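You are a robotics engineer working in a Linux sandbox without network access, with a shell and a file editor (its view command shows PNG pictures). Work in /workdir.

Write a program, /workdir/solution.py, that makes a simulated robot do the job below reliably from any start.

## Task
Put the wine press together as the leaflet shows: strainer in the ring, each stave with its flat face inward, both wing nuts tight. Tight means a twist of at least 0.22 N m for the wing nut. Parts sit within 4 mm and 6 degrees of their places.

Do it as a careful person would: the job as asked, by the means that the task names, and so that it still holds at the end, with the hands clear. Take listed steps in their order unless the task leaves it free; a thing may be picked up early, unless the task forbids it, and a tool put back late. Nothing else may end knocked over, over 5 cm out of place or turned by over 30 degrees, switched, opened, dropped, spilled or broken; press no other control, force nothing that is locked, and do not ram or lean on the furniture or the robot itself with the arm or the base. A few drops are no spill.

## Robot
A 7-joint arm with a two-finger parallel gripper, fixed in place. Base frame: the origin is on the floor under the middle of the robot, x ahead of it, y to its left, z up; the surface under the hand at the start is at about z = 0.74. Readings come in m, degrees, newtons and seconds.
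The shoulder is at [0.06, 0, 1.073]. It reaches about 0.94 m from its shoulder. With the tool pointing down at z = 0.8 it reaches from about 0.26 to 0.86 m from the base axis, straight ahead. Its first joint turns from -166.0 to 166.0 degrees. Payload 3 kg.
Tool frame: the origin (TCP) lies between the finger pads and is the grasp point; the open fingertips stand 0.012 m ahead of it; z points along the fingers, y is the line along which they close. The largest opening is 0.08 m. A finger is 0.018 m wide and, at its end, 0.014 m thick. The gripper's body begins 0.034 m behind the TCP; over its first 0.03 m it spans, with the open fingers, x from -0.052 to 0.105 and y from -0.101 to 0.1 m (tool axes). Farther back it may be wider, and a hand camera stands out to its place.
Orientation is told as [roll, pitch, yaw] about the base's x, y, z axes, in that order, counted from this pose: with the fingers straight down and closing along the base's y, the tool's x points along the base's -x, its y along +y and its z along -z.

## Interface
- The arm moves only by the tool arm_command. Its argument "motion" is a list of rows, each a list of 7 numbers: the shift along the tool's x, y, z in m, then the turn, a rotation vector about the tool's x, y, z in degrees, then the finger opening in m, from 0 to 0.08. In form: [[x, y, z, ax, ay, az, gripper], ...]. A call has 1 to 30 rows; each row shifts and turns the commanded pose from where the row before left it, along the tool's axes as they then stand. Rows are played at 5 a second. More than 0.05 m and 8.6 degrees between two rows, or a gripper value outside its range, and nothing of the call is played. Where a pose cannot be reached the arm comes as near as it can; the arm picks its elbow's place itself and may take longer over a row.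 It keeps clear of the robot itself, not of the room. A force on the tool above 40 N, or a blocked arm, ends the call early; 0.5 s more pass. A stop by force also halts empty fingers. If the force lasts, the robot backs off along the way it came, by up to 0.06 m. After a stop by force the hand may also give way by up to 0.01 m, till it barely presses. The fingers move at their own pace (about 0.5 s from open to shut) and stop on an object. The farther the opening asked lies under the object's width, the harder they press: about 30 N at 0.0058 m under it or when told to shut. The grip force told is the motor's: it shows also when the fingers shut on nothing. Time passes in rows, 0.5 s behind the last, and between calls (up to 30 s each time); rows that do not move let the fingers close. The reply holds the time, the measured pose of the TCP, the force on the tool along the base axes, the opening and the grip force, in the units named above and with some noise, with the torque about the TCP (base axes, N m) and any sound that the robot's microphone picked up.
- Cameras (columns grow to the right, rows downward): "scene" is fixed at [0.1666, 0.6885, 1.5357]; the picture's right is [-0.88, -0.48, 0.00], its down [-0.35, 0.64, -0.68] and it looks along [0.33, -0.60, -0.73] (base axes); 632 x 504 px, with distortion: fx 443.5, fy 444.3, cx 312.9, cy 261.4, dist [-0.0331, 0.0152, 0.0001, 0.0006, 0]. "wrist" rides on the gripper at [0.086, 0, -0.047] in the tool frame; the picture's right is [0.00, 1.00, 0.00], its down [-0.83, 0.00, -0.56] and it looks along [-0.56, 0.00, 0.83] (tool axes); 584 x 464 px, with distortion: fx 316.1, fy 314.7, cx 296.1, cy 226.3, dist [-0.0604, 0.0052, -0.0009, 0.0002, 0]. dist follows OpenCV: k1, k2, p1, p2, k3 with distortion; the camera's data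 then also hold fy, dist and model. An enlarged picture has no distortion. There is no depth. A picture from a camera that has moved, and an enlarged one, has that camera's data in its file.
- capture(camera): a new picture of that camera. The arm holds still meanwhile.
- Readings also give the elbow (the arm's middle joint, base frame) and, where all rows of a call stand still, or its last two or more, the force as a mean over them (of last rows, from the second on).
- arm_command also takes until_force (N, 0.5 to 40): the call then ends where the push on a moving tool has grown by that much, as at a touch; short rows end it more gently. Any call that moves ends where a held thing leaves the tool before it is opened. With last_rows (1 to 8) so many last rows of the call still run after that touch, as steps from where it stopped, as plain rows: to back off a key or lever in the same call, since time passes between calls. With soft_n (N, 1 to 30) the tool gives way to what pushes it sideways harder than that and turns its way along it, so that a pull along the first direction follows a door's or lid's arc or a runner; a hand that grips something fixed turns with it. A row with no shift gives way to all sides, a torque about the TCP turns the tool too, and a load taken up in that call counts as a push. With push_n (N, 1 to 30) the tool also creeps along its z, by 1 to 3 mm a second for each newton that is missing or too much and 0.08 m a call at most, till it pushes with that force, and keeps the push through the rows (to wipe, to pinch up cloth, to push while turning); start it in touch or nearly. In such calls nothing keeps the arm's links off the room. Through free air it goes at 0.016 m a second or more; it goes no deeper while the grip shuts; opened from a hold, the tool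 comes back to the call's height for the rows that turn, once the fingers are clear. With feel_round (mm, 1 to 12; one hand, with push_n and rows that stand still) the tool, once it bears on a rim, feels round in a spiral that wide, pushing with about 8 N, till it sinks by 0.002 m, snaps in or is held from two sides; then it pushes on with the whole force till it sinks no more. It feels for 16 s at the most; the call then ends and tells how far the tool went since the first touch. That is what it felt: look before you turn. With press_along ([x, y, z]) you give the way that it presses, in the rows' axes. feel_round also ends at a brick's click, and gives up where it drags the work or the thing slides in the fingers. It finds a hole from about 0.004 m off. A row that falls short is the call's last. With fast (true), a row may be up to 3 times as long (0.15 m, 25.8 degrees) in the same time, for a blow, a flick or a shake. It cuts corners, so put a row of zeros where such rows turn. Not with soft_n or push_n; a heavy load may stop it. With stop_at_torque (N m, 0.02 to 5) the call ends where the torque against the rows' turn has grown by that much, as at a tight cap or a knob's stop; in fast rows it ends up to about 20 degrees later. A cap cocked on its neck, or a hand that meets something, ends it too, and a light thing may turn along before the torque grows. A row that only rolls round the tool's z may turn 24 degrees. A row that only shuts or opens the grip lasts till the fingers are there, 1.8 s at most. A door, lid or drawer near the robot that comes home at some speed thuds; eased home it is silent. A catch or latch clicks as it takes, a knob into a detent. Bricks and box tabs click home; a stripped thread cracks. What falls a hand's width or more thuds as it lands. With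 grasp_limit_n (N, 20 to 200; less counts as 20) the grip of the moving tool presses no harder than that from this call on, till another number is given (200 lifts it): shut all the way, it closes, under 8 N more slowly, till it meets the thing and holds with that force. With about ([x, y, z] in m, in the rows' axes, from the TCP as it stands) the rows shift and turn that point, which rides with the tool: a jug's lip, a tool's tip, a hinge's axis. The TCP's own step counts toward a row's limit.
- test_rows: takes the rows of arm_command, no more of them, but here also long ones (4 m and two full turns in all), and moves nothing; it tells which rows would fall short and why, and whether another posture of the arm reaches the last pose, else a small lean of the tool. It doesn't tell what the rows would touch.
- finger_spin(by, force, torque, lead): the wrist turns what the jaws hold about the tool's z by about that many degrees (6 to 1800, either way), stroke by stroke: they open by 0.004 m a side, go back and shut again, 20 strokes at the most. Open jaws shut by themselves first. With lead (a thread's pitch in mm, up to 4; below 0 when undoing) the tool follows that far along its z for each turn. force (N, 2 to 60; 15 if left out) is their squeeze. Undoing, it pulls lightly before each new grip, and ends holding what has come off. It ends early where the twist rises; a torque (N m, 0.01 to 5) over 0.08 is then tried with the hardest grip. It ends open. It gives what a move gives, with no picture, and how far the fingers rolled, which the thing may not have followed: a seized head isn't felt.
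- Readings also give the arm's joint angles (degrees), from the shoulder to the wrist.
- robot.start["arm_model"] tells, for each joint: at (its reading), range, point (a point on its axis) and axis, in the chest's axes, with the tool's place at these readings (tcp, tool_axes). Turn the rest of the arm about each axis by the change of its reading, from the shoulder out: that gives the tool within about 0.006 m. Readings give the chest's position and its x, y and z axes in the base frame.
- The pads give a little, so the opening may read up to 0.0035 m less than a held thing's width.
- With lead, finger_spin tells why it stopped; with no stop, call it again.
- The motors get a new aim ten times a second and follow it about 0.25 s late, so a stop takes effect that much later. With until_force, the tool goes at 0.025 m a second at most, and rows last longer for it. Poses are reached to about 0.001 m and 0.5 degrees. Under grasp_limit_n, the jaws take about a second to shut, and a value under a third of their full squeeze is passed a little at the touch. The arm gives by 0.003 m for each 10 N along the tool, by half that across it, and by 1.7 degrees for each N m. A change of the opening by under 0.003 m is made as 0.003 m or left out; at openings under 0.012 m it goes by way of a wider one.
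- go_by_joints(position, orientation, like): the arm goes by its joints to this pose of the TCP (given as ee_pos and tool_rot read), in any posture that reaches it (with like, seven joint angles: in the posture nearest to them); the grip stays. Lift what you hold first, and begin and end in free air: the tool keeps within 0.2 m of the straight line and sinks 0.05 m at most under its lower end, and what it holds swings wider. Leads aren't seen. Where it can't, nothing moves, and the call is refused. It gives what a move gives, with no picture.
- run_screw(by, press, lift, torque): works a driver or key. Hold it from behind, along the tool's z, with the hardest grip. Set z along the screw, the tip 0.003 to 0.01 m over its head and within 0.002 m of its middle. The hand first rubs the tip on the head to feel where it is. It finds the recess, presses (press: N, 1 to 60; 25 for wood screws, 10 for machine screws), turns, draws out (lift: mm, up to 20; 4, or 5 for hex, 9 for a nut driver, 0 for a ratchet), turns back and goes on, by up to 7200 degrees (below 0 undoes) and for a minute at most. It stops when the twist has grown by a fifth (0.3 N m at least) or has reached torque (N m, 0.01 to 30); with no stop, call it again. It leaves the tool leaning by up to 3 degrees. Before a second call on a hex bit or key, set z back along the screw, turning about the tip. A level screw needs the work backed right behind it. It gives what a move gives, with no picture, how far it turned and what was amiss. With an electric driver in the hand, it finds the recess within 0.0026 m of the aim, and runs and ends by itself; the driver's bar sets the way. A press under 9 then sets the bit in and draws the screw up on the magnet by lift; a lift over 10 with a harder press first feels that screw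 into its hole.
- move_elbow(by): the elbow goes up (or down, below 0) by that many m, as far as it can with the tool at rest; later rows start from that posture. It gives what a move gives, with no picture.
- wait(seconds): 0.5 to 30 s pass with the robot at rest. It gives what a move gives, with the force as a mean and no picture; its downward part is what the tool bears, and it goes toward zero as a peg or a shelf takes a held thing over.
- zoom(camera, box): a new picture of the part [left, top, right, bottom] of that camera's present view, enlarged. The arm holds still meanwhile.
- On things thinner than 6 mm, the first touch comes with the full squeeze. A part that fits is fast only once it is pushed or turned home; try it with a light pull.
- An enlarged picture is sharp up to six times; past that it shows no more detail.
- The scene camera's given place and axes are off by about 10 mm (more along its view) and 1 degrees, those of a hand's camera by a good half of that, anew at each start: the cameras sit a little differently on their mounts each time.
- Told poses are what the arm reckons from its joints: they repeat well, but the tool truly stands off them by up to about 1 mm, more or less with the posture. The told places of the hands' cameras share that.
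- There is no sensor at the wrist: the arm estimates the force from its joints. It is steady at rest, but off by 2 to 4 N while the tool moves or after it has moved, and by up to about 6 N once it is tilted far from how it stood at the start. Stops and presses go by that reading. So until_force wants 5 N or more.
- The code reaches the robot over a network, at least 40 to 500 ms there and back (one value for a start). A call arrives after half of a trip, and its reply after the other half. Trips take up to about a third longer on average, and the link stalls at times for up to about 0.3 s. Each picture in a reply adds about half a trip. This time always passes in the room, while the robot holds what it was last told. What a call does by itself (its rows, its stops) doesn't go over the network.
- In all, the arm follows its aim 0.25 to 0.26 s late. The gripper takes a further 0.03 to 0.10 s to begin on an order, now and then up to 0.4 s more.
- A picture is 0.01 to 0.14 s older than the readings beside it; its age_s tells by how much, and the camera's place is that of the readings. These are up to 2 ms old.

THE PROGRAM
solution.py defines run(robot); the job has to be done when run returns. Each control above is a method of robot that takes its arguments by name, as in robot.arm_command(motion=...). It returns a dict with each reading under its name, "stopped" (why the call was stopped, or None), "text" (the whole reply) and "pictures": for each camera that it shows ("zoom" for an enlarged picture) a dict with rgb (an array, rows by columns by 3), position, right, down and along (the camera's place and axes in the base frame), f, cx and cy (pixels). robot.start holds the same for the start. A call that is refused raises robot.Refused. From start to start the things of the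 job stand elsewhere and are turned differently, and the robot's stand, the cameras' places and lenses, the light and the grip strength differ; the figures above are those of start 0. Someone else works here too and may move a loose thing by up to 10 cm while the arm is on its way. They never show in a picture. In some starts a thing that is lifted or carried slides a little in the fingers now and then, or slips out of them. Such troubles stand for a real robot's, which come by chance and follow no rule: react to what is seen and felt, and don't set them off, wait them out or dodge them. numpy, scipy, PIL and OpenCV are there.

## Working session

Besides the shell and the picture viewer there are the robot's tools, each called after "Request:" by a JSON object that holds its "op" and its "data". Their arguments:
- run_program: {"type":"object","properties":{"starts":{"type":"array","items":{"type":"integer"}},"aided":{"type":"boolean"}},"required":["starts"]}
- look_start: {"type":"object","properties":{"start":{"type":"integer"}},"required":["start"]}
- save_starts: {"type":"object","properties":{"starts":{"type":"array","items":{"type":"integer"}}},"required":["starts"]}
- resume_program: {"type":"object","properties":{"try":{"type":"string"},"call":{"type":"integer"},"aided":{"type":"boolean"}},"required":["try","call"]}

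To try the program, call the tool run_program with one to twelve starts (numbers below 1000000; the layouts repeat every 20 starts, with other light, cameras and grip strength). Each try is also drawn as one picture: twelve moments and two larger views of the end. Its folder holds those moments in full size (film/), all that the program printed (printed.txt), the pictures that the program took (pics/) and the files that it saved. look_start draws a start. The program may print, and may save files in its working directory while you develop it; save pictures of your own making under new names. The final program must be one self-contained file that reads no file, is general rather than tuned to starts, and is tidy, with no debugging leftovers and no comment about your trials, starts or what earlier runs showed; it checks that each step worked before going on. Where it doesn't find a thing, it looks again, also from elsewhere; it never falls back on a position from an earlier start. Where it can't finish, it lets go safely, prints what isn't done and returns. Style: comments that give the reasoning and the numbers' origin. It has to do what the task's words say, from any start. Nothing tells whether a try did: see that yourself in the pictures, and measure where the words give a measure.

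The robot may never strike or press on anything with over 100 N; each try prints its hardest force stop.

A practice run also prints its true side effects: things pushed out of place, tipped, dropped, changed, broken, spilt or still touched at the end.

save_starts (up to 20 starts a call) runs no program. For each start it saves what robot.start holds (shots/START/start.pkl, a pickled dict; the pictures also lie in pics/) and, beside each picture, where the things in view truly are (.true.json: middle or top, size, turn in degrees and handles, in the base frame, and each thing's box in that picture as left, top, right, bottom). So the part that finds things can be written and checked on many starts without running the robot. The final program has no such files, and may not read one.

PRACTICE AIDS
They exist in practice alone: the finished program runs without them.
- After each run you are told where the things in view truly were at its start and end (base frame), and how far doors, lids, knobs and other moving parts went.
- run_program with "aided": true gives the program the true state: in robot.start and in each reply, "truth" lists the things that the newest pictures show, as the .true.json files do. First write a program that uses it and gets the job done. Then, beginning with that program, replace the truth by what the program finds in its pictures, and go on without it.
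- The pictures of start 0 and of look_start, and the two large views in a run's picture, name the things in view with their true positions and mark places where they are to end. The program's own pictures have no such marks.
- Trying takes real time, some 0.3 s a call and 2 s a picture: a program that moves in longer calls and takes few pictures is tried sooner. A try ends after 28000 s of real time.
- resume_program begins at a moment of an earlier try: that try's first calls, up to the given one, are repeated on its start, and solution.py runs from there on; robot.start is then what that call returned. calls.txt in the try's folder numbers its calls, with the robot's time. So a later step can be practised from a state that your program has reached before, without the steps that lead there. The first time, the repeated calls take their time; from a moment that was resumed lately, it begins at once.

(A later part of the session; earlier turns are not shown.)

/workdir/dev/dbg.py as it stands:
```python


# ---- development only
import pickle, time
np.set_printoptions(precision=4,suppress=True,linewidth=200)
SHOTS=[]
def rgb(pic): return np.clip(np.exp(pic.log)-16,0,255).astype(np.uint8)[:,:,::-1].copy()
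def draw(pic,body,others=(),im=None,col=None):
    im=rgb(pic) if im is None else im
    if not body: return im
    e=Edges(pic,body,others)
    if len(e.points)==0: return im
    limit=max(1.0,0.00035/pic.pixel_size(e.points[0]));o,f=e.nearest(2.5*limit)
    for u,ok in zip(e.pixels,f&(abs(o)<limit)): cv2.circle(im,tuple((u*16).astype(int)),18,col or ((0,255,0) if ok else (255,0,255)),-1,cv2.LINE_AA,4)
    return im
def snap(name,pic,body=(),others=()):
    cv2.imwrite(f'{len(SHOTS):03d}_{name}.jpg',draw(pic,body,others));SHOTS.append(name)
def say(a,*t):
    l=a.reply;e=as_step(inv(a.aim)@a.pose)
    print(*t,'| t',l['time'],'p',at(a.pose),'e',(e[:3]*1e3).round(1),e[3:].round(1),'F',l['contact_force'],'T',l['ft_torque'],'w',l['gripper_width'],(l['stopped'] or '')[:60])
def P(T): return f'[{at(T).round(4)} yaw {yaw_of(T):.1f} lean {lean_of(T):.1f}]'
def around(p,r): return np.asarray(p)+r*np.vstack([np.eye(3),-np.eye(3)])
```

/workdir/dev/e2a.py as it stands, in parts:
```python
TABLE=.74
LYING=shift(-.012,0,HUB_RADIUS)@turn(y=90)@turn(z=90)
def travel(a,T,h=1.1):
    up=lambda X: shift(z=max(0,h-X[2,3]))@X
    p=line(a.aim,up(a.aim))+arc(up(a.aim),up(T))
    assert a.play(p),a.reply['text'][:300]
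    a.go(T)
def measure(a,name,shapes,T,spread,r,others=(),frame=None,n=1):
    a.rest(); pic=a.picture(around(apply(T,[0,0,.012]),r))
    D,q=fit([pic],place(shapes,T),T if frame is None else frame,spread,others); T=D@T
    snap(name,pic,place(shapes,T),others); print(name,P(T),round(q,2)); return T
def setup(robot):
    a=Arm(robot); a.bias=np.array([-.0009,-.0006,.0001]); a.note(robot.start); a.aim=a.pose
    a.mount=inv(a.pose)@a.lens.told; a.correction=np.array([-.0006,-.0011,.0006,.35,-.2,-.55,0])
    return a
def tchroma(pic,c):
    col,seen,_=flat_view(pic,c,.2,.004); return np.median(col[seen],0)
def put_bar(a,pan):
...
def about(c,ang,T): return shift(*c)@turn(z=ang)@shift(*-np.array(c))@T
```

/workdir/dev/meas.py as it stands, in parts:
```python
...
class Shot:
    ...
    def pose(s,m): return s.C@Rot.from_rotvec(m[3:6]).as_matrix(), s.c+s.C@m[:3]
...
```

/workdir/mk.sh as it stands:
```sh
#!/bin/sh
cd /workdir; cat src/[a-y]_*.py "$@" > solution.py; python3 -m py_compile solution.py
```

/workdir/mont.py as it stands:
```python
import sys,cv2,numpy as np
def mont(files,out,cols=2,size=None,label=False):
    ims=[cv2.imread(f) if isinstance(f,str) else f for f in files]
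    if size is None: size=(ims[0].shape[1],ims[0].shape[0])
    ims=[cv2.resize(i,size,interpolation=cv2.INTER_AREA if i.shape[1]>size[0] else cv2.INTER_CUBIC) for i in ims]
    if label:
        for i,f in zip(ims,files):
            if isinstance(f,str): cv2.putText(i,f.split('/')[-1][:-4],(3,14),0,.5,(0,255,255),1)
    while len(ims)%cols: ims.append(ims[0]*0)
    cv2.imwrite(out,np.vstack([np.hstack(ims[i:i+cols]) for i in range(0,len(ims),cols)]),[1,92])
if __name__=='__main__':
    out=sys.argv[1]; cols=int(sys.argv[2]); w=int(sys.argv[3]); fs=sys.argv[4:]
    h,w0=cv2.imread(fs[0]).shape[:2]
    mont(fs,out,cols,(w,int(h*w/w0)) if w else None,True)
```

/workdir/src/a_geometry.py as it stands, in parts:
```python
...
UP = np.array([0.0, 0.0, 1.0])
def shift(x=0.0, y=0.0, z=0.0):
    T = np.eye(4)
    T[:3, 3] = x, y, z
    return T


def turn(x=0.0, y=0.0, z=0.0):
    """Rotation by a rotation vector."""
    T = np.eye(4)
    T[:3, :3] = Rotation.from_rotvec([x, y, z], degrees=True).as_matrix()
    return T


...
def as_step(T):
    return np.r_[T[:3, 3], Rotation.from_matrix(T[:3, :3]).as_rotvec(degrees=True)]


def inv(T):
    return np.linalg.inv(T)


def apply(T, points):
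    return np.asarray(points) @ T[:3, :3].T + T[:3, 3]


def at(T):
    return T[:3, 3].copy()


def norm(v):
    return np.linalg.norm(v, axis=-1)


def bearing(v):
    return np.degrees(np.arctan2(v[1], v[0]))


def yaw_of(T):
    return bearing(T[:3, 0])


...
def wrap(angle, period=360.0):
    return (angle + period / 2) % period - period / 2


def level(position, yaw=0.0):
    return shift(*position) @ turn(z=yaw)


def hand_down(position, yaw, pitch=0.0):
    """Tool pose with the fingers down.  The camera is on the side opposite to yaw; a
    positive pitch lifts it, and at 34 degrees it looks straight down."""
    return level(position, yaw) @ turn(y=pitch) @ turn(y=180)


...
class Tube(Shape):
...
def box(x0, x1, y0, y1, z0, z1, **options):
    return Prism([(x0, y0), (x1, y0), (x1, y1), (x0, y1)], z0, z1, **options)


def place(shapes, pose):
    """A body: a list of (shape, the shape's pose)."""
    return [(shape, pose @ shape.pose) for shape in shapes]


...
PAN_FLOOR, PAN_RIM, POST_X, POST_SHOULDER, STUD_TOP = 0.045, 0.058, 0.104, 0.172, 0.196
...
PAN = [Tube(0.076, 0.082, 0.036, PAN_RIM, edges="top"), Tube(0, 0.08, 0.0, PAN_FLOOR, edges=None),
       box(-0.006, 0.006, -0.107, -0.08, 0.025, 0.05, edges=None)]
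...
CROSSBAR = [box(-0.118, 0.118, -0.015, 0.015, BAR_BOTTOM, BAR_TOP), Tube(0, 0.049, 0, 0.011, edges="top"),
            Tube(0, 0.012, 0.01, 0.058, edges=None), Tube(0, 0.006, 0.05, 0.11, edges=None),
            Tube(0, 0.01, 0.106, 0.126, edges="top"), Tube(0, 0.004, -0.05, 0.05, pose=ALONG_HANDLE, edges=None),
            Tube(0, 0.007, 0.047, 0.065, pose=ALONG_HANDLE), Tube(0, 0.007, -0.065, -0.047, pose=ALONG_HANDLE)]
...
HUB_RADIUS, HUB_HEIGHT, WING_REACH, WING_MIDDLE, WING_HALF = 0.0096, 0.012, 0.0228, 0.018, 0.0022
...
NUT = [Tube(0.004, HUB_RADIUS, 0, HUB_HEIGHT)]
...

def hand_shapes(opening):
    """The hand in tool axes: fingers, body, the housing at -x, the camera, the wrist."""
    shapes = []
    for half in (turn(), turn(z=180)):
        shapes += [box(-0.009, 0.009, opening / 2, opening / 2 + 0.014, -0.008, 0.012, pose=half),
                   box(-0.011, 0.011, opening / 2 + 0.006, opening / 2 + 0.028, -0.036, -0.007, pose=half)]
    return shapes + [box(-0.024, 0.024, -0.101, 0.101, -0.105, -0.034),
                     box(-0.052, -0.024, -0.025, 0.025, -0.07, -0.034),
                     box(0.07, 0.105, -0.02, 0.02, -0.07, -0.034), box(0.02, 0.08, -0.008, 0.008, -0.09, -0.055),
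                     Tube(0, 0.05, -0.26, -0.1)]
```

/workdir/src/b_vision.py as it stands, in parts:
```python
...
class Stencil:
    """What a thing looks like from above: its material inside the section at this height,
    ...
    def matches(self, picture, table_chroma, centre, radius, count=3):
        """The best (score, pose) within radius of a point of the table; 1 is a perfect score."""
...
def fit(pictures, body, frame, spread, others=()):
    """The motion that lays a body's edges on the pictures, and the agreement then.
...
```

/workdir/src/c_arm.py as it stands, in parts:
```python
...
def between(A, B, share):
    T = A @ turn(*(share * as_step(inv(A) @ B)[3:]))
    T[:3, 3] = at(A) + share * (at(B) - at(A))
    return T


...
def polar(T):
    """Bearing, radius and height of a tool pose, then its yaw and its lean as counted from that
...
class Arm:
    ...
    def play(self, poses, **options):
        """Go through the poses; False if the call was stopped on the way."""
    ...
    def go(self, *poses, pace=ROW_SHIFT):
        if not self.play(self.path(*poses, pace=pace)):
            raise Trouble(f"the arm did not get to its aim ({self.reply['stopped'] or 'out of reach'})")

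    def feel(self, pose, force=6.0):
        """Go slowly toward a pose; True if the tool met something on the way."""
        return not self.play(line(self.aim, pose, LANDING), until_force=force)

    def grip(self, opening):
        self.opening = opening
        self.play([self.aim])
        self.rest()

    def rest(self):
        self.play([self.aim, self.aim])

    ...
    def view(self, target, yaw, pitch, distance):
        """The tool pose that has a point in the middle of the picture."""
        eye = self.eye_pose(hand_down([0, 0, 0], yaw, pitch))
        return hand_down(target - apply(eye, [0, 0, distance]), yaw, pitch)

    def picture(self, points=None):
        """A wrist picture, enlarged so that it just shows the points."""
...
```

```bash
cd /workdir; python3 - <<'E'
s=open('src/a_geometry.py').read()
s=s.replace("opening / 2 + 0.014, -0.008, 0.012, pose=half)","opening / 2 + 0.014, -0.008, FINGERTIP, pose=half)")
s=s.replace('''def hand_shapes(opening):''','''FINGERTIP = 0.0095   # ahead of the TCP, as the wrist camera shows it


def hand_shapes(opening):''')
open('src/a_geometry.py','w').write(s)
E
cat >> dev/e2a.py <<'E'
def U(a): return np.array([np.cos(np.radians(a)),np.sin(np.radians(a)),0])
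def crank_pose(hub,angle,yaw,side,wrist,reach=.017,gap=0.):
    u,n=U(angle-yaw),U(angle-yaw-90); half=np.array([.00875,.00675,0])
    c=(reach-(half*np.tanh(3*n))@u)*u-(WING_HALF+gap+half@abs(n))*n
    tip=hub+apply(turn(z=yaw),c); b=np.array(wrist)+hub+UP*.2165-tip; ax=np.cross(UP,b/norm(b))
    return shift(*tip)@turn(*np.degrees(ax))@hand_down([0,0,0],yaw)@shift(0,-side*.04675,-FINGERTIP)
def see_pan(a,pan,others=()):
    travel(a,a.view(apply(pan,[0,0,.1]),50,34,.36),1.12); a.rest(); pic=a.picture(around(apply(pan,[0,0,.12]),.13))
    D,q=fit([pic],place(PAN,pan),pan,[.002,.002,0,0,0,1],others); pan=D@pan; snap('pan',pic,place(PAN,pan),others); print('PAN',at(pan),round(yaw_of(pan),2),round(q,2)); return pan
def get_nut(a,guess,gamma,ywant):
    c=np.array([.485,.065,TABLE]); a.opening=.06
    travel(a,a.view(c,8,30,.3)); a.rest(); pic=a.picture(around(c,.12))
    st=Stencil(place(NUT,LYING) ,HUB_RADIUS,'steel',360,.034,gap=.003,cell=.001); m=st.matches(pic,tchroma(pic,c),c,.08)
    F=min(m[:2],key=lambda x:norm(at(x[1])[:2]-guess))[1]; N=F@LYING
    GG=lambda N: hand_down(apply(N,[0,0,WING_MIDDLE])*[1,1,0]+UP*(TABLE+.014),bearing(N[:3,2])+180,-10)
    travel(a,GG(N)@shift(z=-.05),.95); N=measure(a,'nut',NUT,N,[.002,.002,0,6,3,6],.035,frame=F@shift(z=HUB_RADIUS)); G=GG(N)
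    a.go(G); a.grip(0); say(a,'nut gripped'); H=inv(a.pose)@N
    a.go(shift(z=.04)@a.aim,pace=.02); N=measure(a,'held',NUT,a.pose@H,[.001,.001,.001,3,3,3],.035); print('slid',as_step(inv(a.pose@H)@N)); H=inv(a.pose)@N
    T=hand_down([.42,.17,TABLE+.0245],-70,48); travel(a,shift(z=.03)@T,.9); print(a.feel(T)); say(a,'down'); N=a.pose@H
    a.grip(.06); a.go(a.aim@shift(z=-.05)); N=level([*(at(N)[:2]),TABLE],yaw_of(N))
    def GG(N):
        y=min((yaw_of(N)+k for k in(90,-90)),key=lambda y:abs(wrap(y-ywant))); return hand_down(apply(N,[0,0,WING_MIDDLE+.004]),y,gamma)
    travel(a,GG(N)@shift(z=-.05),.95); N=measure(a,'nut',NUT,N,[.006,.006,0,0,0,8],.045); G=GG(N)
    a.go(G); a.grip(0); say(a,'nut gripped'); H=inv(a.pose)@N
    a.go(shift(z=.04)@a.aim,pace=.02); N=measure(a,'held',NUT,a.pose@H,[.001,.001,.001,3,3,3],.035); print('slid',as_step(inv(a.pose@H)@N)); return inv(a.pose)@N
E
cat > dev/e3.py <<'E'
def run(robot):
    a=setup(robot); a.opening=0.; pan=level([.3254,.3815,TABLE],132.1)
    T=hand_down([.42,.17,TABLE+.02],20); travel(a,T); a.rest(); say(a,'over table')
    for z in (.012,.010,.008,.006): a.go(hand_down([.42,.17,TABLE+.02],20)); a.go(hand_down([.42,.17,TABLE+z],20),pace=.004); a.rest(); say(a,'table',z)
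    a.go(T); a.opening=.05
    pan=see_pan(a,pan); bar=put_bar(a,pan); press=place(PAN,pan)+place(CROSSBAR,bar); Y=yaw_of(pan)
    pan=see_pan(a,pan,place(CROSSBAR,bar))
    stud=apply(pan,[-POST_X,0,STUD_TOP]); a.opening=.08
    for name,dy,z in(('body',.047,.9525),('body',.047,.965),('body low',.047,.93),('body end',.085,.9525),('housing',0,.96),('housing y25',.025,.96),('housing y35',.035,.96)):
        p=stud*[1,1,0]+UP*z+U(Y+90)*dy
        if name=='body' and z<.96: travel(a,hand_down(p-U(Y)*.04,Y))
        else: a.go(a.aim@shift(x=.03),hand_down(p-U(Y)*.045,Y))
        hit=a.feel(hand_down(p+U(Y)*(.035 if z>.94 else .02),Y),5); print(name,z,hit,'half thickness',round(.039-(at(a.pose)-stud)@U(Y),4),a.force)
    a.go(a.aim@shift(x=.04)); pan=see_pan(a,pan,place(CROSSBAR,bar)); stud=apply(pan,[-POST_X,0,STUD_TOP])
    H=get_nut(a,[.457,.079],-24,110)
    def toolat(z,yaw):
        for k in (90,-90):
            T=level(stud+UP*z,yaw+k)@inv(H)
            if abs(wrap(polar(T)[3]+polar(T)[0]-yaw))<60: return T
    T=toolat(.008,132); travel(a,shift(z=.03)@T); a.go(T)
    N=measure(a,'above',NUT,a.pose@H,[.001,.001,.001,3,3,3],.04); H=inv(a.pose)@N
    T=toolat(.004,132); a.go(T); print(a.feel(shift(z=-.012)@T,6)); a.rest(); say(a,'touch'); print('nut bottom over stud top',at(a.pose@H)-stud)
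    N=a.pose@H; a.grip(.06); a.go(a.aim@shift(z=-.03)); N=measure(a,'back',NUT,N,[.001,.001,.001,3,3,3],.035,others=press); print(at(N)-stud)
    a.opening=.08; look=a.view(stud+UP*.01,132,-25,.16); W=-U(Y)*.04
    def see(N):
        a.go(shift(z=.03)@a.aim); a.go(look); N=measure(a,'look',NUT,N,[.0005,.0005,.0012,1,1,30],.035,others=press); print('height',at(N)-stud,yaw_of(N)); return N
    for rnd in range(6):
        y0=yaw_of(N); hub=np.r_[stud[:2],N[2,3]+.016]
        a.go(crank_pose(hub+UP*.025,y0+25,Y,1,W)); print(a.feel(crank_pose(hub,y0+25,Y,1,W))); say(a,'crank start')
        n=37 if rnd==0 else 73
        poses=[crank_pose(hub-UP*.00125*i*20/360,y0+25-20*(i+1),Y,1,W) for i in range(n if rnd else 19)]
        ok=a.play(poses,until_force=10); say(a,'cranked',ok,a.reply['stopped']); f=apply(a.pose,[0,.04675,FINGERTIP])
        k=len(poses)-1 if ok else min(range(len(poses)),key=lambda i:norm(at(poses[i])-at(a.pose))); ang=y0+25-20*(k+1); print('row',k,'angle',ang)
        snap('crank',a.picture(around(stud,.05)))
        N=see(level(at(N)-UP*.00125*(y0-ang)/360,ang))
        if N[2,3]-stud[2]<-.0092 and not ok: break
    for F in (12,20,28):
        y0=yaw_of(N); y0=min((y0,y0+180),key=lambda y:abs(wrap(y-Y-180))); hub=np.r_[stud[:2],N[2,3]+.016]
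        a.go(crank_pose(hub+UP*.025,y0,Y,1,W,.02,.004)); a.feel(crank_pose(hub,y0,Y,1,W,.02,.004)); a.rest(); f0=a.force; say(a,'before')
        ok=a.play([crank_pose(hub,y0+10-5*i,Y,1,W,.02) for i in range(29)],until_force=F); say(a,'push',F,ok,a.reply['stopped']); a.rest(); say(a,'rest',a.force-f0)
        snap('push',a.picture(around(stud,.05))); N=see(N)
    pan=see_pan(a,pan,place(CROSSBAR,bar))
E
./mk.sh dev/dbg.py dev/e2a.py dev/e3.py
```

```text
(no output)
```

Request:
{"op": "run_program", "data": {"starts": [11]}}

```text
start 11: the program crashed; ended at 18 s after 14 calls; force stops 1, the hardest at 40 N; side effects: none; picture: runs/012_start11/film.png
truly, at the start (base frame, m): press pan middle [0.335, 0.39, 0.838], turned 132.0 degrees; stave ring middle [0.084, 0.487, 0.75], turned -53.0 degrees; round strainer middle [0.472, 0.5, 0.756], turned -40.0 degrees; oak stave middle [0.523, 0.258, 0.798], turned -119.0 degrees; oak stave middle [0.572, 0.231, 0.798], turned -119.0 degrees; oak stave middle [0.621, 0.204, 0.798], turned -119.0 degrees; oak stave middle [0.67, 0.177, 0.798], turned -119.0 degrees; oak stave middle [0.548, 0.303, 0.798], turned -119.0 degrees; oak stave middle [0.597, 0.276, 0.798], turned -119.0 degrees; oak stave middle [0.646, 0.249, 0.798], turned -119.0 degrees; oak stave middle [0.695, 0.223, 0.798], turned -119.0 degrees; oak stave middle [0.573, 0.349, 0.798], turned -119.0 degrees; oak stave middle [0.622, 0.322, 0.798], turned -119.0 degrees; oak stave middle [0.671, 0.295, 0.798], turned -119.0 degrees; oak stave middle [0.72, 0.268, 0.798], turned -119.0 degrees; basket hoop middle [-0.059, 0.661, 0.749], turned -144.0 degrees
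truly, at the end (base frame, m): press pan middle [0.335, 0.39, 0.838], turned 132.0 degrees; stave ring middle [0.084, 0.487, 0.75], turned -53.0 degrees; round strainer middle [0.472, 0.5, 0.756], turned -40.0 degrees; oak stave middle [0.523, 0.258, 0.798], turned -119.0 degrees; oak stave middle [0.572, 0.231, 0.798], turned -119.0 degrees; oak stave middle [0.621, 0.204, 0.798], turned -119.0 degrees; oak stave middle [0.67, 0.177, 0.798], turned -119.0 degrees; oak stave middle [0.548, 0.303, 0.798], turned -119.0 degrees; oak stave middle [0.597, 0.276, 0.798], turned -119.0 degrees; oak stave middle [0.646, 0.249, 0.798], turned -119.0 degrees; oak stave middle [0.695, 0.223, 0.798], turned -119.0 degrees; oak stave middle [0.573, 0.349, 0.798], turned -119.0 degrees; oak stave middle [0.622, 0.322, 0.798], turned -119.0 degrees; oak stave middle [0.671, 0.295, 0.798], turned -119.0 degrees; oak stave middle [0.72, 0.268, 0.798], turned -119.0 degrees; basket hoop middle [-0.059, 0.661, 0.749], turned -144.0 degrees
over table | t 5.8 p [0.4197 0.1699 0.7602] e [ 0.3  0.  -0.2] [ 0.  -0.   0.1] F [-1.3, -0.6, 1.5] T [-0.02, -0.29, 0.1] w 0.0 
table 0.012 | t 8.8 p [0.4197 0.1696 0.7528] e [ 0.4 -0.3 -0.8] [ 0.  -0.   0.1] F [-1.8, -0.2, 0.3] T [-0.05, -0.47, 0.06] w 0.0 
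table 0.01 | t 12.0 p [0.4201 0.1703 0.7522] e [-0.2  0.2 -2.2] [ 0.  -0.1  0.1] F [-1.1, -0.1, 6.5] T [-0.05, -0.32, -0.08] w 0.0 
table 0.008 | t 15.4 p [0.4198 0.17   0.7523] e [ 0.2  0.1 -4.3] [ 0.  -0.   0.1] F [-3.3, -1.6, 12.2] T [0.0, -0.12, 0.0] w 0.0 
Traceback (most recent call last):
  File "solution.py", line 724, in run
    for z in (.012,.010,.008,.006): a.go(hand_down([.42,.17,TABLE+.02],20)); a.go(hand_down([.42,.17,TABLE+z],20),pace=.004); a.rest(); say(a,'table',z)
                                                                             ~~~~^^^^^^^^^^^^^^^^^^^^^^^^^^^^^^^^^^^^^^^^^^^
  File "solution.py", line 609, in go
    raise Trouble(f"the arm did not get to its aim ({self.reply['stopped'] or 'out of reach'})")
<run_path>.Trouble: the arm did not get to its aim (stopped in row 4: the force on the tool passed its limit at 40 N (the readings are from after the stop); the commanded pose is now the measured one)
```

```bash
cd /workdir; sed -i 's/FINGERTIP = 0.0095 .*/FINGERTIP = 0.012   # ahead of the TCP/' src/a_geometry.py; sed -i 's/TABLE+.014)/TABLE+.0155)/; s/TABLE+.0245/TABLE+.026/' dev/e2a.py; python3 - <<'E'
s=open('/workdir/dev/e3.py').read()
i=s.index("    T=hand_down([.42,.17,TABLE+.02],20)");j=s.index("    pan=see_pan(a,pan); bar")
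s=s[:i]+"    a.opening=.05\n"+s[j:]
s=s.replace(".9525)",".954)").replace("if name=='body' and z<.96","if name=='body' and z<.96")
open('/workdir/dev/e3.py','w').write(s)
E
./mk.sh dev/dbg.py dev/e2a.py dev/e3.py
```

```text
(no output)
```

Request:
{"op": "run_program", "data": {"starts": [11], "aided": true}}

```text
start 11: the program ran to its end; ended at 377 s after 181 calls; force stops 0; side effects: none; picture: runs/013_start11/film.png
truly, at the start (base frame, m): press pan middle [0.335, 0.39, 0.838], turned 132.0 degrees; stave ring middle [0.084, 0.487, 0.75], turned -53.0 degrees; round strainer middle [0.472, 0.5, 0.756], turned -40.0 degrees; oak stave middle [0.523, 0.258, 0.798], turned -119.0 degrees; oak stave middle [0.572, 0.231, 0.798], turned -119.0 degrees; oak stave middle [0.621, 0.204, 0.798], turned -119.0 degrees; oak stave middle [0.67, 0.177, 0.798], turned -119.0 degrees; oak stave middle [0.548, 0.303, 0.798], turned -119.0 degrees; oak stave middle [0.597, 0.276, 0.798], turned -119.0 degrees; oak stave middle [0.646, 0.249, 0.798], turned -119.0 degrees; oak stave middle [0.695, 0.223, 0.798], turned -119.0 degrees; oak stave middle [0.573, 0.349, 0.798], turned -119.0 degrees; oak stave middle [0.622, 0.322, 0.798], turned -119.0 degrees; oak stave middle [0.671, 0.295, 0.798], turned -119.0 degrees; oak stave middle [0.72, 0.268, 0.798], turned -119.0 degrees; basket hoop middle [-0.059, 0.661, 0.749], turned -144.0 degrees
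truly, at the end (base frame, m): press pan middle [0.335, 0.39, 0.838], turned 132.0 degrees; stave ring middle [0.084, 0.487, 0.75], turned -53.0 degrees; round strainer middle [0.472, 0.5, 0.756], turned -40.0 degrees; oak stave middle [0.523, 0.258, 0.798], turned -119.0 degrees; oak stave middle [0.572, 0.231, 0.798], turned -119.0 degrees; oak stave middle [0.621, 0.204, 0.798], turned -119.0 degrees; oak stave middle [0.67, 0.177, 0.798], turned -119.0 degrees; oak stave middle [0.548, 0.303, 0.798], turned -119.0 degrees; oak stave middle [0.597, 0.276, 0.798], turned -119.0 degrees; oak stave middle [0.646, 0.249, 0.798], turned -119.0 degrees; oak stave middle [0.695, 0.223, 0.798], turned -119.0 degrees; oak stave middle [0.573, 0.349, 0.798], turned -119.0 degrees; oak stave middle [0.622, 0.322, 0.798], turned -119.0 degrees; oak stave middle [0.671, 0.295, 0.798], turned -119.0 degrees; oak stave middle [0.72, 0.268, 0.798], turned -119.0 degrees; basket hoop middle [-0.059, 0.661, 0.749], turned -144.0 degrees
004  -0.0128] -154.8575687959454
False
crank start | t 265.6 p [0.4308 0.3157 0.9496] e [-0.5 -0.7 -1.4] [ 0.5  0.3 -0.1] F [-0.8, -1.5, 2.2] T [0.03, -0.28, -0.28] w 0.0799 
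cranked True None | t 288.6 p [0.4212 0.3157 0.9434] e [-1.3 -0.5 -1.7] [ 0.4  0.2 -0.3] F [0.2, -0.8, 1.4] T [-0.11, -0.1, -0.19] w 0.0799 
row 72 angle -1589.8575687959453
look [[0.3923 0.3001 0.9203] yaw -174.9 lean 0.6] 0.16
height [-0.003  -0.0035 -0.0157] -174.9339977383066
False
crank start | t 296.1 p [0.422  0.3154 0.9456] e [-0.5 -0.8 -1.9] [ 0.4  0.1 -0.3] F [-1.9, -1.3, 3.9] T [0.06, -0.35, -0.11] w 0.0799 
cranked True None | t 318.9 p [0.4175 0.32   0.9395] e [-0.9 -1.7 -1.1] [ 0.1  0.5 -0.3] F [1.4, -1.4, -0.3] T [-0.06, -0.02, -0.13] w 0.0799 
row 72 angle -1609.9339977383065
look [[0.3922 0.2998 0.9128] yaw -160.2 lean 1.2] 0.24
height [-0.0031 -0.0038 -0.0232] -160.18033057121355
before | t 327.5 p [0.4463 0.3562 0.9472] e [-0.8 -1.7 -0.9] [ 0.   0.4 -0.2] F [-1.6, -1.4, 1.8] T [-0.02, -0.36, -0.1] w 0.0799 
push 12 True None | t 333.9 p [0.4382 0.3139 0.9402] e [-0.3 -1.9 -1.8] [ 0.2  0.4 -0. ] F [0.2, -0.8, -1.3] T [-0.02, -0.1, -0.07] w 0.0799 
rest [ 1.7  0.7 -3.2] | t 334.9 p [0.4379 0.3142 0.94  ] e [-0.7 -1.9 -1.6] [ 0.1  0.4 -0. ] F [0.1, -0.7, -1.4] T [0.01, -0.12, -0.06] w 0.0799 
look [[0.3917 0.2997 0.9151] yaw -158.9 lean 1.8] 0.2
height [-0.0036 -0.0039 -0.0209] -158.85961251763032
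before | t 343.4 p [0.4461 0.3562 0.9493] e [-0.5 -1.6 -0.8] [ 0.2  0.2 -0.4] F [-1.6, -0.4, 2.5] T [-0.08, -0.28, -0.04] w 0.0799 
push 20 True None | t 349.8 p [0.4392 0.3135 0.9429] e [ 0.3 -2.  -2.2] [ 0.4  0.1 -0.3] F [-0.3, -0.6, 1.0] T [-0.01, -0.14, -0.22] w 0.0799 
rest [ 1.2 -0.2 -1.5] | t 350.8 p [0.4391 0.3134 0.9428] e [ 0.3 -1.9 -2.1] [ 0.4  0.1 -0.3] F [-0.4, -0.6, 1.0] T [-0.02, -0.15, -0.2] w 0.0799 
look [[0.3921 0.2999 0.9128] yaw -159.6 lean 1.8] 0.22
height [-0.0032 -0.0037 -0.0232] -159.60776353352338
before | t 359.3 p [0.4467 0.3566 0.9471] e [-0.6 -2.3 -0.8] [ 0.1  0.1 -0.4] F [0.3, 0.5, 1.6] T [-0.08, -0.16, -0.13] w 0.0799 
push 28 True None | t 365.7 p [0.4393 0.3141 0.9394] e [ 0.2 -2.7 -1.1] [ 0.   0.5 -0.2] F [0.7, -0.2, 0.4] T [-0.22, -0.15, -0.04] w 0.0799 
rest [ 0.2  0.2 -1.4] | t 366.8 p [0.4389 0.314  0.9397] e [-0.  -2.4 -1.3] [ 0.   0.5 -0.2] F [0.5, 0.7, 0.2] T [-0.34, -0.14, -0.05] w 0.0799 
look [[0.3918 0.2999 0.9136] yaw -158.1 lean 2.4] 0.23
height [-0.0034 -0.0037 -0.0224] -158.09749160240335
PAN [0.3254 0.3808 0.74  ] 132.1 0.59
```

```bash
cd /workdir; R=runs/013_start11; cut -c1-200 $R/printed.txt | head -48; python3 mont.py v/a.jpg 5 300 $(ls $R/0*.jpg | head -20)
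```

```text
PAN [0.3257 0.3811 0.74  ] 132.1 0.62
bar [(np.float32(0.52), '[[0.2033 0.6346 0.74  ] yaw 125.2 lean 0.0]'), (np.float32(-1.0), '[[-0.0567  0.3746  0.74  ] yaw 0.0 lean 0.0]'), (np.float32(-1.0), '[[-0.0567  0.3746  0.74  ] yaw 0.0 lean 
bar [[0.2031 0.6347 0.74  ] yaw 124.7 lean 0.0] 0.89
bar gripped | t 20.6 p [0.2031 0.6345 0.8583] e [ 0.2  0.1 -0.3] [-0.1  0.1 -0.1] F [-1.9, -2.0, 0.1] T [0.05, -0.23, -0.01] w 0.02 
bar down | t 29.6 p [0.326  0.381  0.9984] e [-0.  0.  0.] [-0. -0.  0.] F [-0.3, -1.4, -4.4] T [0.06, -0.28, -0.13] w 0.02 stopped in row 13: the force on the tool changed by as much 
PAN [0.3258 0.381  0.74  ] 132.1 0.64
body 0.954 True half thickness 0.0164 [ 1.4 -3.  -0.8]
body 0.965 True half thickness 0.0159 [ 0.7 -2.3 -0.8]
body low 0.93 True half thickness 0.06 [-0.7 -1.2 -0.3]
body end 0.954 True half thickness 0.0178 [-0.1 -0.2 -0.5]
housing 0.96 True half thickness 0.0163 [ 0.5 -2.6  0.7]
housing y25 0.96 True half thickness 0.0166 [ 0.5 -2.7  0.1]
housing y35 0.96 True half thickness 0.0168 [-0.5 -1.4  0.3]
PAN [0.3256 0.3808 0.74  ] 132.1 0.59
nut [[0.4522 0.0901 0.7494] yaw 22.8 lean 89.2] 0.73
nut gripped | t 111.8 p [0.4602 0.0729 0.7556] e [ 0.9 -0.7 -0.3] [0.3 0.  0.2] F [-1.2, -0.8, 0.1] T [0.09, -0.35, -0.22] w 0.0452 
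held [[0.4509 0.0916 0.7885] yaw 23.0 lean 89.8] 0.71
slid [ 0.0004 -0.0002 -0.0018  0.5807  0.2097 -0.2015]
False
down | t 124.9 p [0.4208 0.1691 0.7656] e [-1.   0.4 -0.6] [-0.3 -0.1 -0.1] F [-0.8, 0.2, 1.4] T [-0.02, -0.17, -0.29] w 0.0452 
nut [[0.4275 0.1597 0.74  ] yaw -154.5 lean 0.0] 0.8
nut gripped | t 140.7 p [0.4284 0.1585 0.7616] e [ 1.5 -0.3 -0.2] [0.2 0.1 0.2] F [-2.0, -2.1, 1.4] T [0.13, -0.37, -0.14] w 0.0454 
held [[0.4271 0.1603 0.7802] yaw -155.4 lean 0.1] 0.85
slid [-0.0001 -0.0007  0.0002 -0.023  -0.1043 -0.8085]
above [[0.3959 0.3027 0.944 ] yaw -137.5 lean 0.2] 0.85
True
touch | t 152.9 p [0.3976 0.3014 0.9574] e [-0.1  0.   0.1] [-0. -0. -0.] F [0.8, 0.2, 0.3] T [-0.08, 0.06, 0.14] w 0.0454 
nut bottom over stud top [ 0.0007 -0.001   0.0001]
back [[0.395  0.3023 0.937 ] yaw -137.7 lean 3.5] 0.24
[-0.0003 -0.0013  0.001 ]
False
crank start | t 160.8 p [0.4371 0.3152 0.9633] e [-0.  -0.1 -0.1] [0.  0.1 0.2] F [-0.8, -0.3, 1.9] T [-0.12, -0.3, -0.08] w 0.0799 
cranked True None | t 167.0 p [0.429  0.3151 0.9608] e [-0.2 -0.1 -0.3] [0.2 0.1 0.1] F [0.0, -0.7, 1.0] T [0.08, -0.14, -0.15] w 0.0799 
row 18 angle -492.6529837653911
look [[0.3948 0.3016 0.9334] yaw 167.7 lean 0.3] 0.1
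height [-0.0004 -0.002  -0.0026] 167.73092269165176
False
crank start | t 174.6 p [0.4176 0.3172 0.9568] e [ 0.6 -0.1 -0.4] [ 0.2 -0.2 -0.2] F [-0.9, -1.8, 0.9] T [0.11, -0.22, -0.12] w 0.0799 
cranked True None | t 197.3 p [0.4157 0.3238 0.9522] e [-0.4 -0.7 -0.1] [ 0.1  0.1 -0.1] F [0.2, -2.0, 0.8] T [0.17, -0.1, -0.16] w 0.0799 
row 72 angle -1267.2690773083482
look [[0.3939 0.3011 0.9308] yaw -159.6 lean 0.8] 0.1
height [-0.0014 -0.0025 -0.0052] -159.60281861479646
False
crank start | t 204.8 p [0.4282 0.3155 0.9549] e [-0.3 -0.6  0.4] [0.4 0.1 0. ] F [-2.0, 0.6, 1.6] T [-0.16, -0.22, -0.02] w 0.0799 
cranked True None | t 227.7 p [0.4211 0.3151 0.9499] e [ 0.6 -0.9 -1.1] [ 0.4  0.2 -0. ] F [-0.5, 0.5, 0.9] T [-0.1, -0.19, -0.05] w 0.0799 
row 72 angle -1594.6028186147964
look [[0.3929 0.3003 0.9277] yaw -134.7 lean 1.5] 0.12
height [-0.0024 -0.0033 -0.0083] -134.65623355229084
```

View /workdir/v/a.jpg

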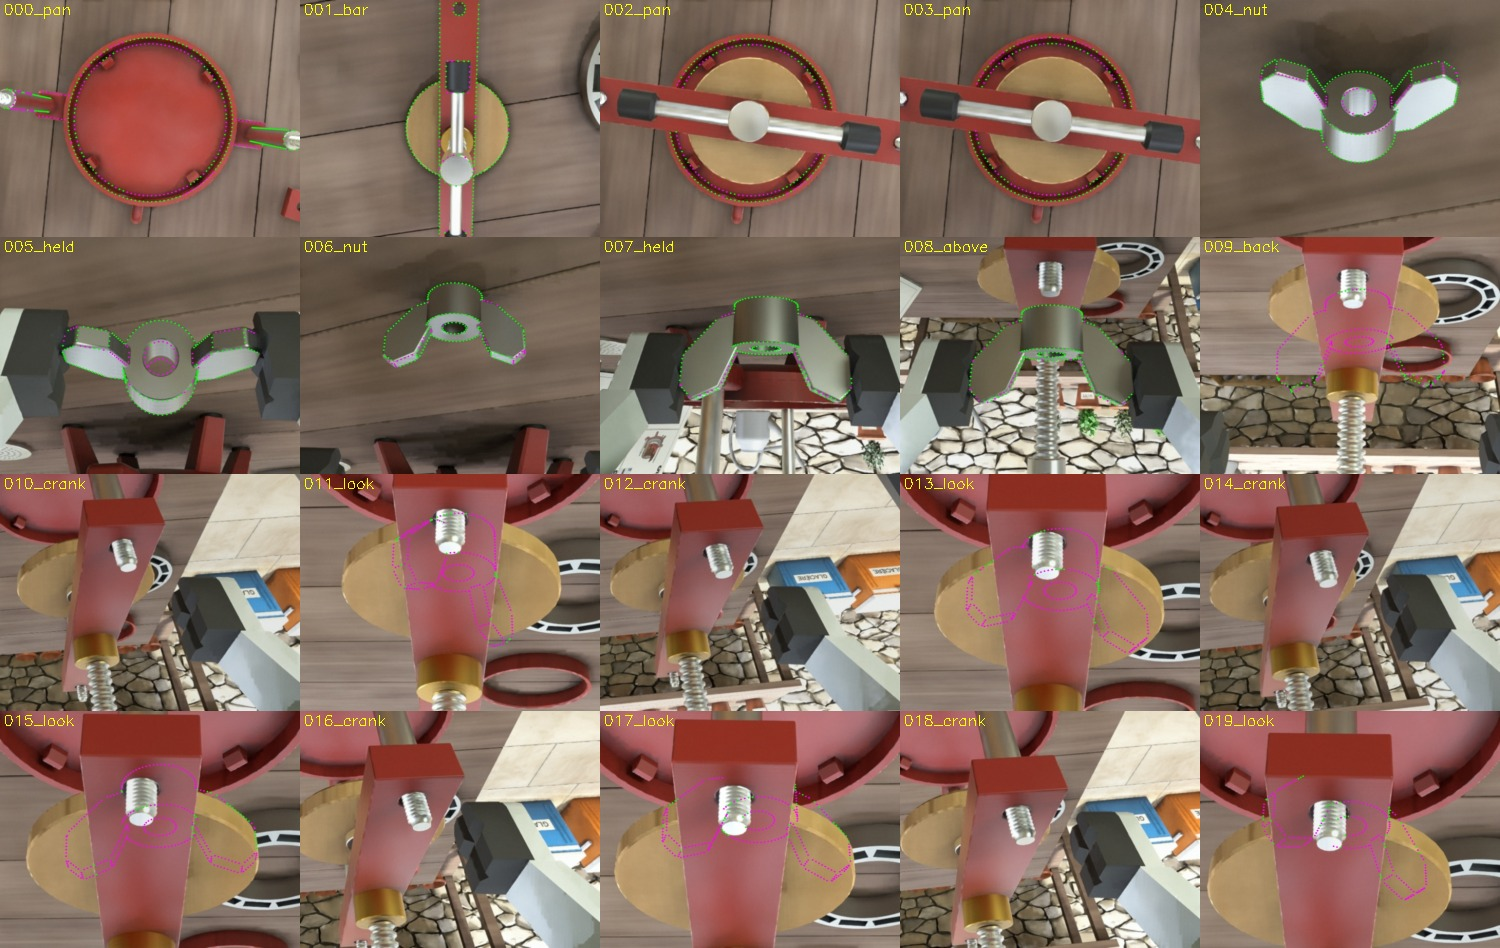

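```bash
cd /workdir; python3 - <<'E'
s=open('src/a_geometry.py').read()
i=s.index("    return shapes + [box(-0.024")
s=s[:i]+'''    return shapes + [box(-0.0175, 0.0175, -0.101, 0.101, -0.055, -0.034),
                     box(-0.028, 0.028, -0.101, 0.101, -0.105, -0.055),
                     box(-0.052, -0.02, -0.025, 0.025, -0.1, -0.045),
                     box(0.07, 0.105, -0.02, 0.02, -0.07, -0.034), box(0.02, 0.08, -0.008, 0.008, -0.09, -0.055),
                     Tube(0, 0.05, -0.26, -0.1)]
'''
open('src/a_geometry.py','w').write(s)
s=open('src/c_arm.py').read()
s=s.replace('''{self.reply['stopped'] or 'out of reach'})")
''','''{self.reply['stopped'] or 'out of reach'})")
        # Rounding in the rows adds up, and a load makes the arm sag; half of what is seen
        # of both is taken into the aim, the other half being noise.
        self.aim = between(self.aim, self.pose, 0.5)
''')
open('src/c_arm.py','w').write(s)
s=open('dev/e3.py').read()
i=s.index("    for name,dy,z in");j=s.index("    H=get_nut")
s=s[:i]+s[j:]
s=s.replace("pan=see_pan(a,pan); bar=","bar=").replace("-24,110)","-10,110)")
i=s.index("    T=toolat(.008,132)");j=s.index("    N=a.pose@H; a.grip(.06)")
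s=s[:i]+'''    TIP=[Tube(0,.004,-.009,-.001),Tube(0,.003,-.002,0,edges='top')]
    T=toolat(.012,132+25); travel(a,shift(z=.03)@T); a.go(T)
    N=measure(a,'above',NUT,a.pose@H,[.001,.001,.001,3,3,3],.04); H=inv(a.pose)@N
    print('stud',stud); stud=at(measure(a,'stud',TIP,level(stud),[.001,.001,0,0,0,0],.03,others=place(NUT,N)))
    for d in [(.002,0),(0,.002),(-.002,0),(0,-.002),(.0012,0),(0,0),(0,.0012),(-.0012,0),(0,-.0012)]:
        T=shift(*d)@toolat(.003,132+25); a.go(shift(z=.003)@T); a.go(T); a.feel(shift(z=-.009)@T,6); a.rest(); say(a,'touch',d); e=at(a.pose@H)-stud; print('nut bottom over stud top',e*1e3)
        if e[2]<-.0013: break
    T=shift(z=-.001)@a.aim; c=at(a.pose@H)
    a.play([about(c,-5*(i+1),T) for i in range(10)]); a.rest(); say(a,'turned'); print(at(a.pose@H)-stud)
'''+s[j:]
s=s.replace("print(at(N)-stud)\n    a.opening=.08","print(at(N)-stud); stud[:2]=at(N)[:2]\n    a.opening=.08")
s=s.replace("n=37 if rnd==0 else 73","n=37").replace("-U(Y)*.04\n","-U(Y)*.025\n")
open('dev/e3.py','w').write(s)
s=open('dev/e2a.py').read()
s=s.replace("WING_MIDDLE+.004]),y,gamma","WING_MIDDLE+.007]),y,gamma").replace("print(name,P(T),round(q,2)); return T","print(name,P(T),round(q,2)); assert q>.25; return T")
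s=s.replace("around(apply(pan,[0,0,.12]),.13)","around(apply(pan,[0,0,.12]),.16)")
open('dev/e2a.py','w').write(s)
E
./mk.sh dev/dbg.py dev/e2a.py dev/e3.py
```

```text
(no output)
```

Request:
{"op": "run_program", "data": {"starts": [11], "aided": true}}

```text
start 11: the program crashed; ended at 197 s after 128 calls; force stops 0; side effects: none; picture: runs/014_start11/film.png
truly, at the start (base frame, m): press pan middle [0.335, 0.39, 0.838], turned 132.0 degrees; stave ring middle [0.084, 0.487, 0.75], turned -53.0 degrees; round strainer middle [0.472, 0.5, 0.756], turned -40.0 degrees; oak stave middle [0.523, 0.258, 0.798], turned -119.0 degrees; oak stave middle [0.572, 0.231, 0.798], turned -119.0 degrees; oak stave middle [0.621, 0.204, 0.798], turned -119.0 degrees; oak stave middle [0.67, 0.177, 0.798], turned -119.0 degrees; oak stave middle [0.548, 0.303, 0.798], turned -119.0 degrees; oak stave middle [0.597, 0.276, 0.798], turned -119.0 degrees; oak stave middle [0.646, 0.249, 0.798], turned -119.0 degrees; oak stave middle [0.695, 0.223, 0.798], turned -119.0 degrees; oak stave middle [0.573, 0.349, 0.798], turned -119.0 degrees; oak stave middle [0.622, 0.322, 0.798], turned -119.0 degrees; oak stave middle [0.671, 0.295, 0.798], turned -119.0 degrees; oak stave middle [0.72, 0.268, 0.798], turned -119.0 degrees; basket hoop middle [-0.059, 0.661, 0.749], turned -144.0 degrees
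truly, at the end (base frame, m): press pan middle [0.334, 0.385, 0.838], turned 129.0 degrees; stave ring middle [0.084, 0.487, 0.75], turned -53.0 degrees; round strainer middle [0.472, 0.5, 0.756], turned -40.0 degrees; oak stave middle [0.523, 0.258, 0.798], turned -119.0 degrees; oak stave middle [0.572, 0.231, 0.798], turned -119.0 degrees; oak stave middle [0.621, 0.204, 0.798], turned -119.0 degrees; oak stave middle [0.67, 0.177, 0.798], turned -119.0 degrees; oak stave middle [0.548, 0.303, 0.798], turned -119.0 degrees; oak stave middle [0.597, 0.276, 0.798], turned -119.0 degrees; oak stave middle [0.646, 0.249, 0.798], turned -119.0 degrees; oak stave middle [0.695, 0.223, 0.798], turned -119.0 degrees; oak stave middle [0.573, 0.349, 0.798], turned -119.0 degrees; oak stave middle [0.622, 0.322, 0.798], turned -119.0 degrees; oak stave middle [0.671, 0.295, 0.798], turned -119.0 degrees; oak stave middle [0.72, 0.268, 0.798], turned -119.0 degrees; basket hoop middle [-0.059, 0.661, 0.749], turned -144.0 degrees
ged by as much 
row 17 angle -479.95154682090003
look [[0.3949 0.305  0.9255] yaw -120.0 lean 0.6] 0.83
height [-0.0012 -0.0004 -0.0105] -120.04843544615552
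before | t 176.7 p [0.4368 0.3125 0.9502] e [0.5 0.3 0.7] [-0.   0.2  0.1] F [-1.0, -1.0, -0.6] T [-0.03, -0.18, -0.02] w 0.0799 
push 12 False stopped in row 7: the force on the tool changed by as much as was asked; the commanded pose now lies on the row's line, as far along as the tool got | t 178.6 p [0.432  0.3134 0.9491] e [-0.  0.  0.] [ 0.  0. -0.] F [-0.9, -4.6, -3.5] T [0.13, -0.46, 0.08] w 0.0799 stopped in row 7: the force on the tool changed by as much a
rest [ 0.6 -2.7 -2.7] | t 179.6 p [0.4321 0.3136 0.949 ] e [-0.1 -0.2  0.1] [-0.6 -0.3 -0. ] F [-0.4, -3.7, -3.3] T [0.12, -0.44, 0.05] w 0.0799 
look [[0.3934 0.3033 0.925 ] yaw -122.5 lean 1.2] 0.71
height [-0.0027 -0.0021 -0.011 ] -122.45093253074195
before | t 188.3 p [0.4357 0.3135 0.9494] e [-0.3 -0.5  0.8] [-0.1  0.1 -0.1] F [-1.3, -1.7, 1.1] T [0.15, -0.2, 0.0] w 0.0799 
push 20 False stopped in row 15: the force on the tool changed by as much as was asked; the commanded pose now lies on the row's line, as far along as the tool got | t 191.9 p [0.4233 0.3141 0.9494] e [-0. -0. -0.] [-0. -0. -0.] F [7.0, -8.1, -1.2] T [0.05, -0.36, 0.4] w 0.0797 stopped in row 15: the force on the tool changed by as much 
rest [ 7.7 -6.8 -2. ] | t 192.9 p [0.4232 0.3142 0.9494] e [-0.1  0.   0. ] [ 0.1  0.2 -0.1] F [6.4, -8.5, -0.9] T [0.05, -0.4, 0.44] w 0.0797 
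look [[0.394  0.3037 0.9236] yaw -79.4 lean 0.7] 0.21
Traceback (most recent call last):
  File "solution.py", line 763, in run
    snap('push',a.picture(around(stud,.05))); N=see(N)
                                                ~~~^^^
  File "solution.py", line 748, in see
    a.go(shift(z=.03)@a.aim); a.go(look); N=measure(a,'look',NUT,N,[.0005,.0005,.0012,1,1,30],.035,others=press); print('height',at(N)-stud,yaw_of(N)); return N
                                            ~~~~~~~^^^^^^^^^^^^^^^^^^^^^^^^^^^^^^^^^^^^^^^^^^^^^^^^^^^^^^^^^^^^^
  File "solution.py", line 683, in measure
    snap(name,pic,place(shapes,T),others); print(name,P(T),round(q,2)); assert q>.25; return T
                                                                               ^^^^^
AssertionError
```

```bash
cd /workdir; R=runs/014_start11; cut -c1-215 $R/printed.txt | sed -n '13,42p'
```

```text
nut gripped | t 78.6 p [0.4222 0.1633 0.7661] e [-0.1 -0.  -0.6] [ 0.1  0.  -0.1] F [-1.6, -1.3, 0.4] T [0.1, -0.32, -0.02] w 0.0452 
held [[0.422  0.164  0.7789] yaw -159.4 lean 0.7] 0.86
slid [ 0.     -0.001  -0.0004  0.2152 -0.6879  1.3541]
above [[0.3962 0.3046 0.9466] yaw -114.3 lean 0.5] 0.83
stud [0.3958 0.3043 0.936 ]
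stud [[0.3945 0.3046 0.936 ] yaw 0.0 lean 0.0] 0.74
touch (0.002, 0) | t 93.0 p [0.3977 0.3045 0.9631] e [ 0.1 -0.  -0. ] [ 0.  0. -0.] F [1.0, -0.2, 0.7] T [-0.07, 0.02, -0.11] w 0.0452 
nut bottom over stud top [ 2.4188  0.152  -0.4539]
touch (0, 0.002) | t 97.2 p [0.3952 0.3058 0.9619] e [0. 0. 0.] [ 0.  0. -0.] F [-0.9, -1.0, 1.7] T [-0.02, -0.22, -0.16] w 0.0452 
nut bottom over stud top [-0.0812  1.452  -1.6539]
turned | t 100.8 p [0.3961 0.3066 0.9618] e [-1.  -1.7 -0.7] [ 0.1 -0.1  0.1] F [1.7, 2.7, 2.2] T [0.18, -0.24, -0.04] w 0.0452 
[ 0.0013  0.0028 -0.0018]
back [[0.3961 0.3054 0.9335] yaw -163.2 lean 1.7] 0.78
[ 0.0016  0.0008 -0.0025]
False
crank start | t 109.4 p [0.4261 0.3174 0.9582] e [-0.4  0.2 -0.4] [ 0.  -0.1  0. ] F [-0.1, -0.8, 1.1] T [-0.07, -0.1, -0.1] w 0.0799 
cranked True None | t 115.4 p [0.4194 0.3177 0.9554] e [ 0.2  0.  -0. ] [ 0.1  0.1 -0.5] F [0.2, -1.3, -0.1] T [0.03, -0.11, 0.09] w 0.0799 
row 18 angle -518.1909174201326
look [[0.3959 0.3057 0.9317] yaw -158.6 lean 0.8] 0.85
height [-0.0002  0.0003 -0.0043] -158.64536008105344
False
crank start | t 122.9 p [0.4289 0.3172 0.956 ] e [ 0.1 -0.1  0.3] [0.  0.3 0. ] F [-1.2, -0.9, 1.1] T [0.06, -0.24, -0.04] w 0.0799 
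cranked True None | t 134.8 p [0.421  0.3173 0.9521] e [ 0.2 -0.5  0.3] [-0.  -0.  -0.3] F [1.9, -1.6, -1.9] T [0.02, -0.08, -0.01] w 0.0799 
row 36 angle -873.6453600810535
look [[0.3955 0.3058 0.9293] yaw -152.3 lean 0.9] 0.86
height [-0.0006  0.0004 -0.0067] -152.33640861592312
False
crank start | t 142.3 p [0.4325 0.317  0.9541] e [ 0.7 -0.2  0.3] [ 0.1  0.  -0.1] F [0.6, -0.8, 1.8] T [0.03, -0.02, -0.02] w 0.0799 
cranked True None | t 154.3 p [0.4248 0.3161 0.9497] e [ 1.9 -1.2  0.4] [ 0.2  0.1 -0.4] F [1.7, -2.3, 1.1] T [0.13, -0.24, 0.0] w 0.0797 
row 36 angle -867.3364086159231
```

```bash
cd /workdir; python3 - <<'E'
s=open('dev/e3.py').read()
s=s.replace("[(.002,0),(0,.002),(-.002,0),(0,-.002),(.0012,0),(0,0),(0,.0012),(-.0012,0),(0,-.0012)]","[(0,0),(.0012,0),(0,.0012),(-.0012,0),(0,-.0012)]").replace("132+25","132+40")
s=s.replace("until_force=10","until_force=7")
i=s.index("    for F in (12,20,28)");j=s.index("    pan=see_pan(a,pan,place(CROSSBAR,bar))\n",i)
s=s[:i]+'''    def mode(delta,h,gap):
        y=min((yaw_of(N)+delta+gap+k for k in(90,-90)),key=lambda y:abs(wrap(y-Y-10))); b=wrap(y-Y); print('beta',b)
        return hand_down(np.r_[at(N)[:2],N[2,3]+h],y,-15 if abs(b)<55 else -30 if abs(b)<72 else -42)
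    def twist(T,n,d,**k):
        c=at(T); return a.play([about(c,-d*(i+1),a.aim) for i in range(n)],**k)
    T=mode(45,.028,12); a.opening=.025; a.go(shift(z=.02)@T@shift(z=-.02)); a.go(shift(z=.02)@T); print(a.feel(T)); a.rest(); say(a,'spanner in')
    for i in range(14):
        twist(T,1,2); a.rest(); say(a,'  spanner',2*i+2)
        if abs(a.reply['ft_torque'][2])>.45: break
    snap('spanner',a.picture(around(stud,.05))); twist(T,2,-4); a.rest(); say(a,'back'); a.go(shift(z=.02)@a.aim); a.opening=.08; N=see(N)
    T=mode(45,.028,12); a.opening=.025; a.go(shift(z=.02)@T@shift(z=-.02)); a.go(shift(z=.02)@T); print(a.feel(T)); a.rest(); say(a,'spanner in')
    ok=twist(T,30,1,stop_at_torque=.5); say(a,'stop',ok); print(a.reply['stopped'],a.reply['text'][-300:],as_step(inv(T)@a.pose)); a.rest(); say(a,'rest'); twist(T,2,-4); a.go(shift(z=.02)@a.aim); a.opening=.08; N=see(N)
    T=mode(0,.024,0); a.opening=.06; a.go(shift(z=.02)@T@shift(z=-.02)); a.go(shift(z=.02)@T); print(a.feel(T)); a.grip(0); say(a,'tips')
    for i in range(12):
        twist(T,1,-1.5); a.rest(); say(a,'  undo',1.5*i+1.5)
    for i in range(20):
        twist(T,1,1.5); a.rest(); say(a,'  tips',1.5*i+1.5-18, a.reply.get('sound',''))
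        if abs(a.reply['ft_torque'][2])>1: break
    print(a.reply['text'][-300:]); a.grip(.06); a.opening=.08; N=see(N)
'''+s[j:]
open('dev/e3.py','w').write(s)
E
./mk.sh dev/dbg.py dev/e2a.py dev/e3.py
```

```text
(no output)
```

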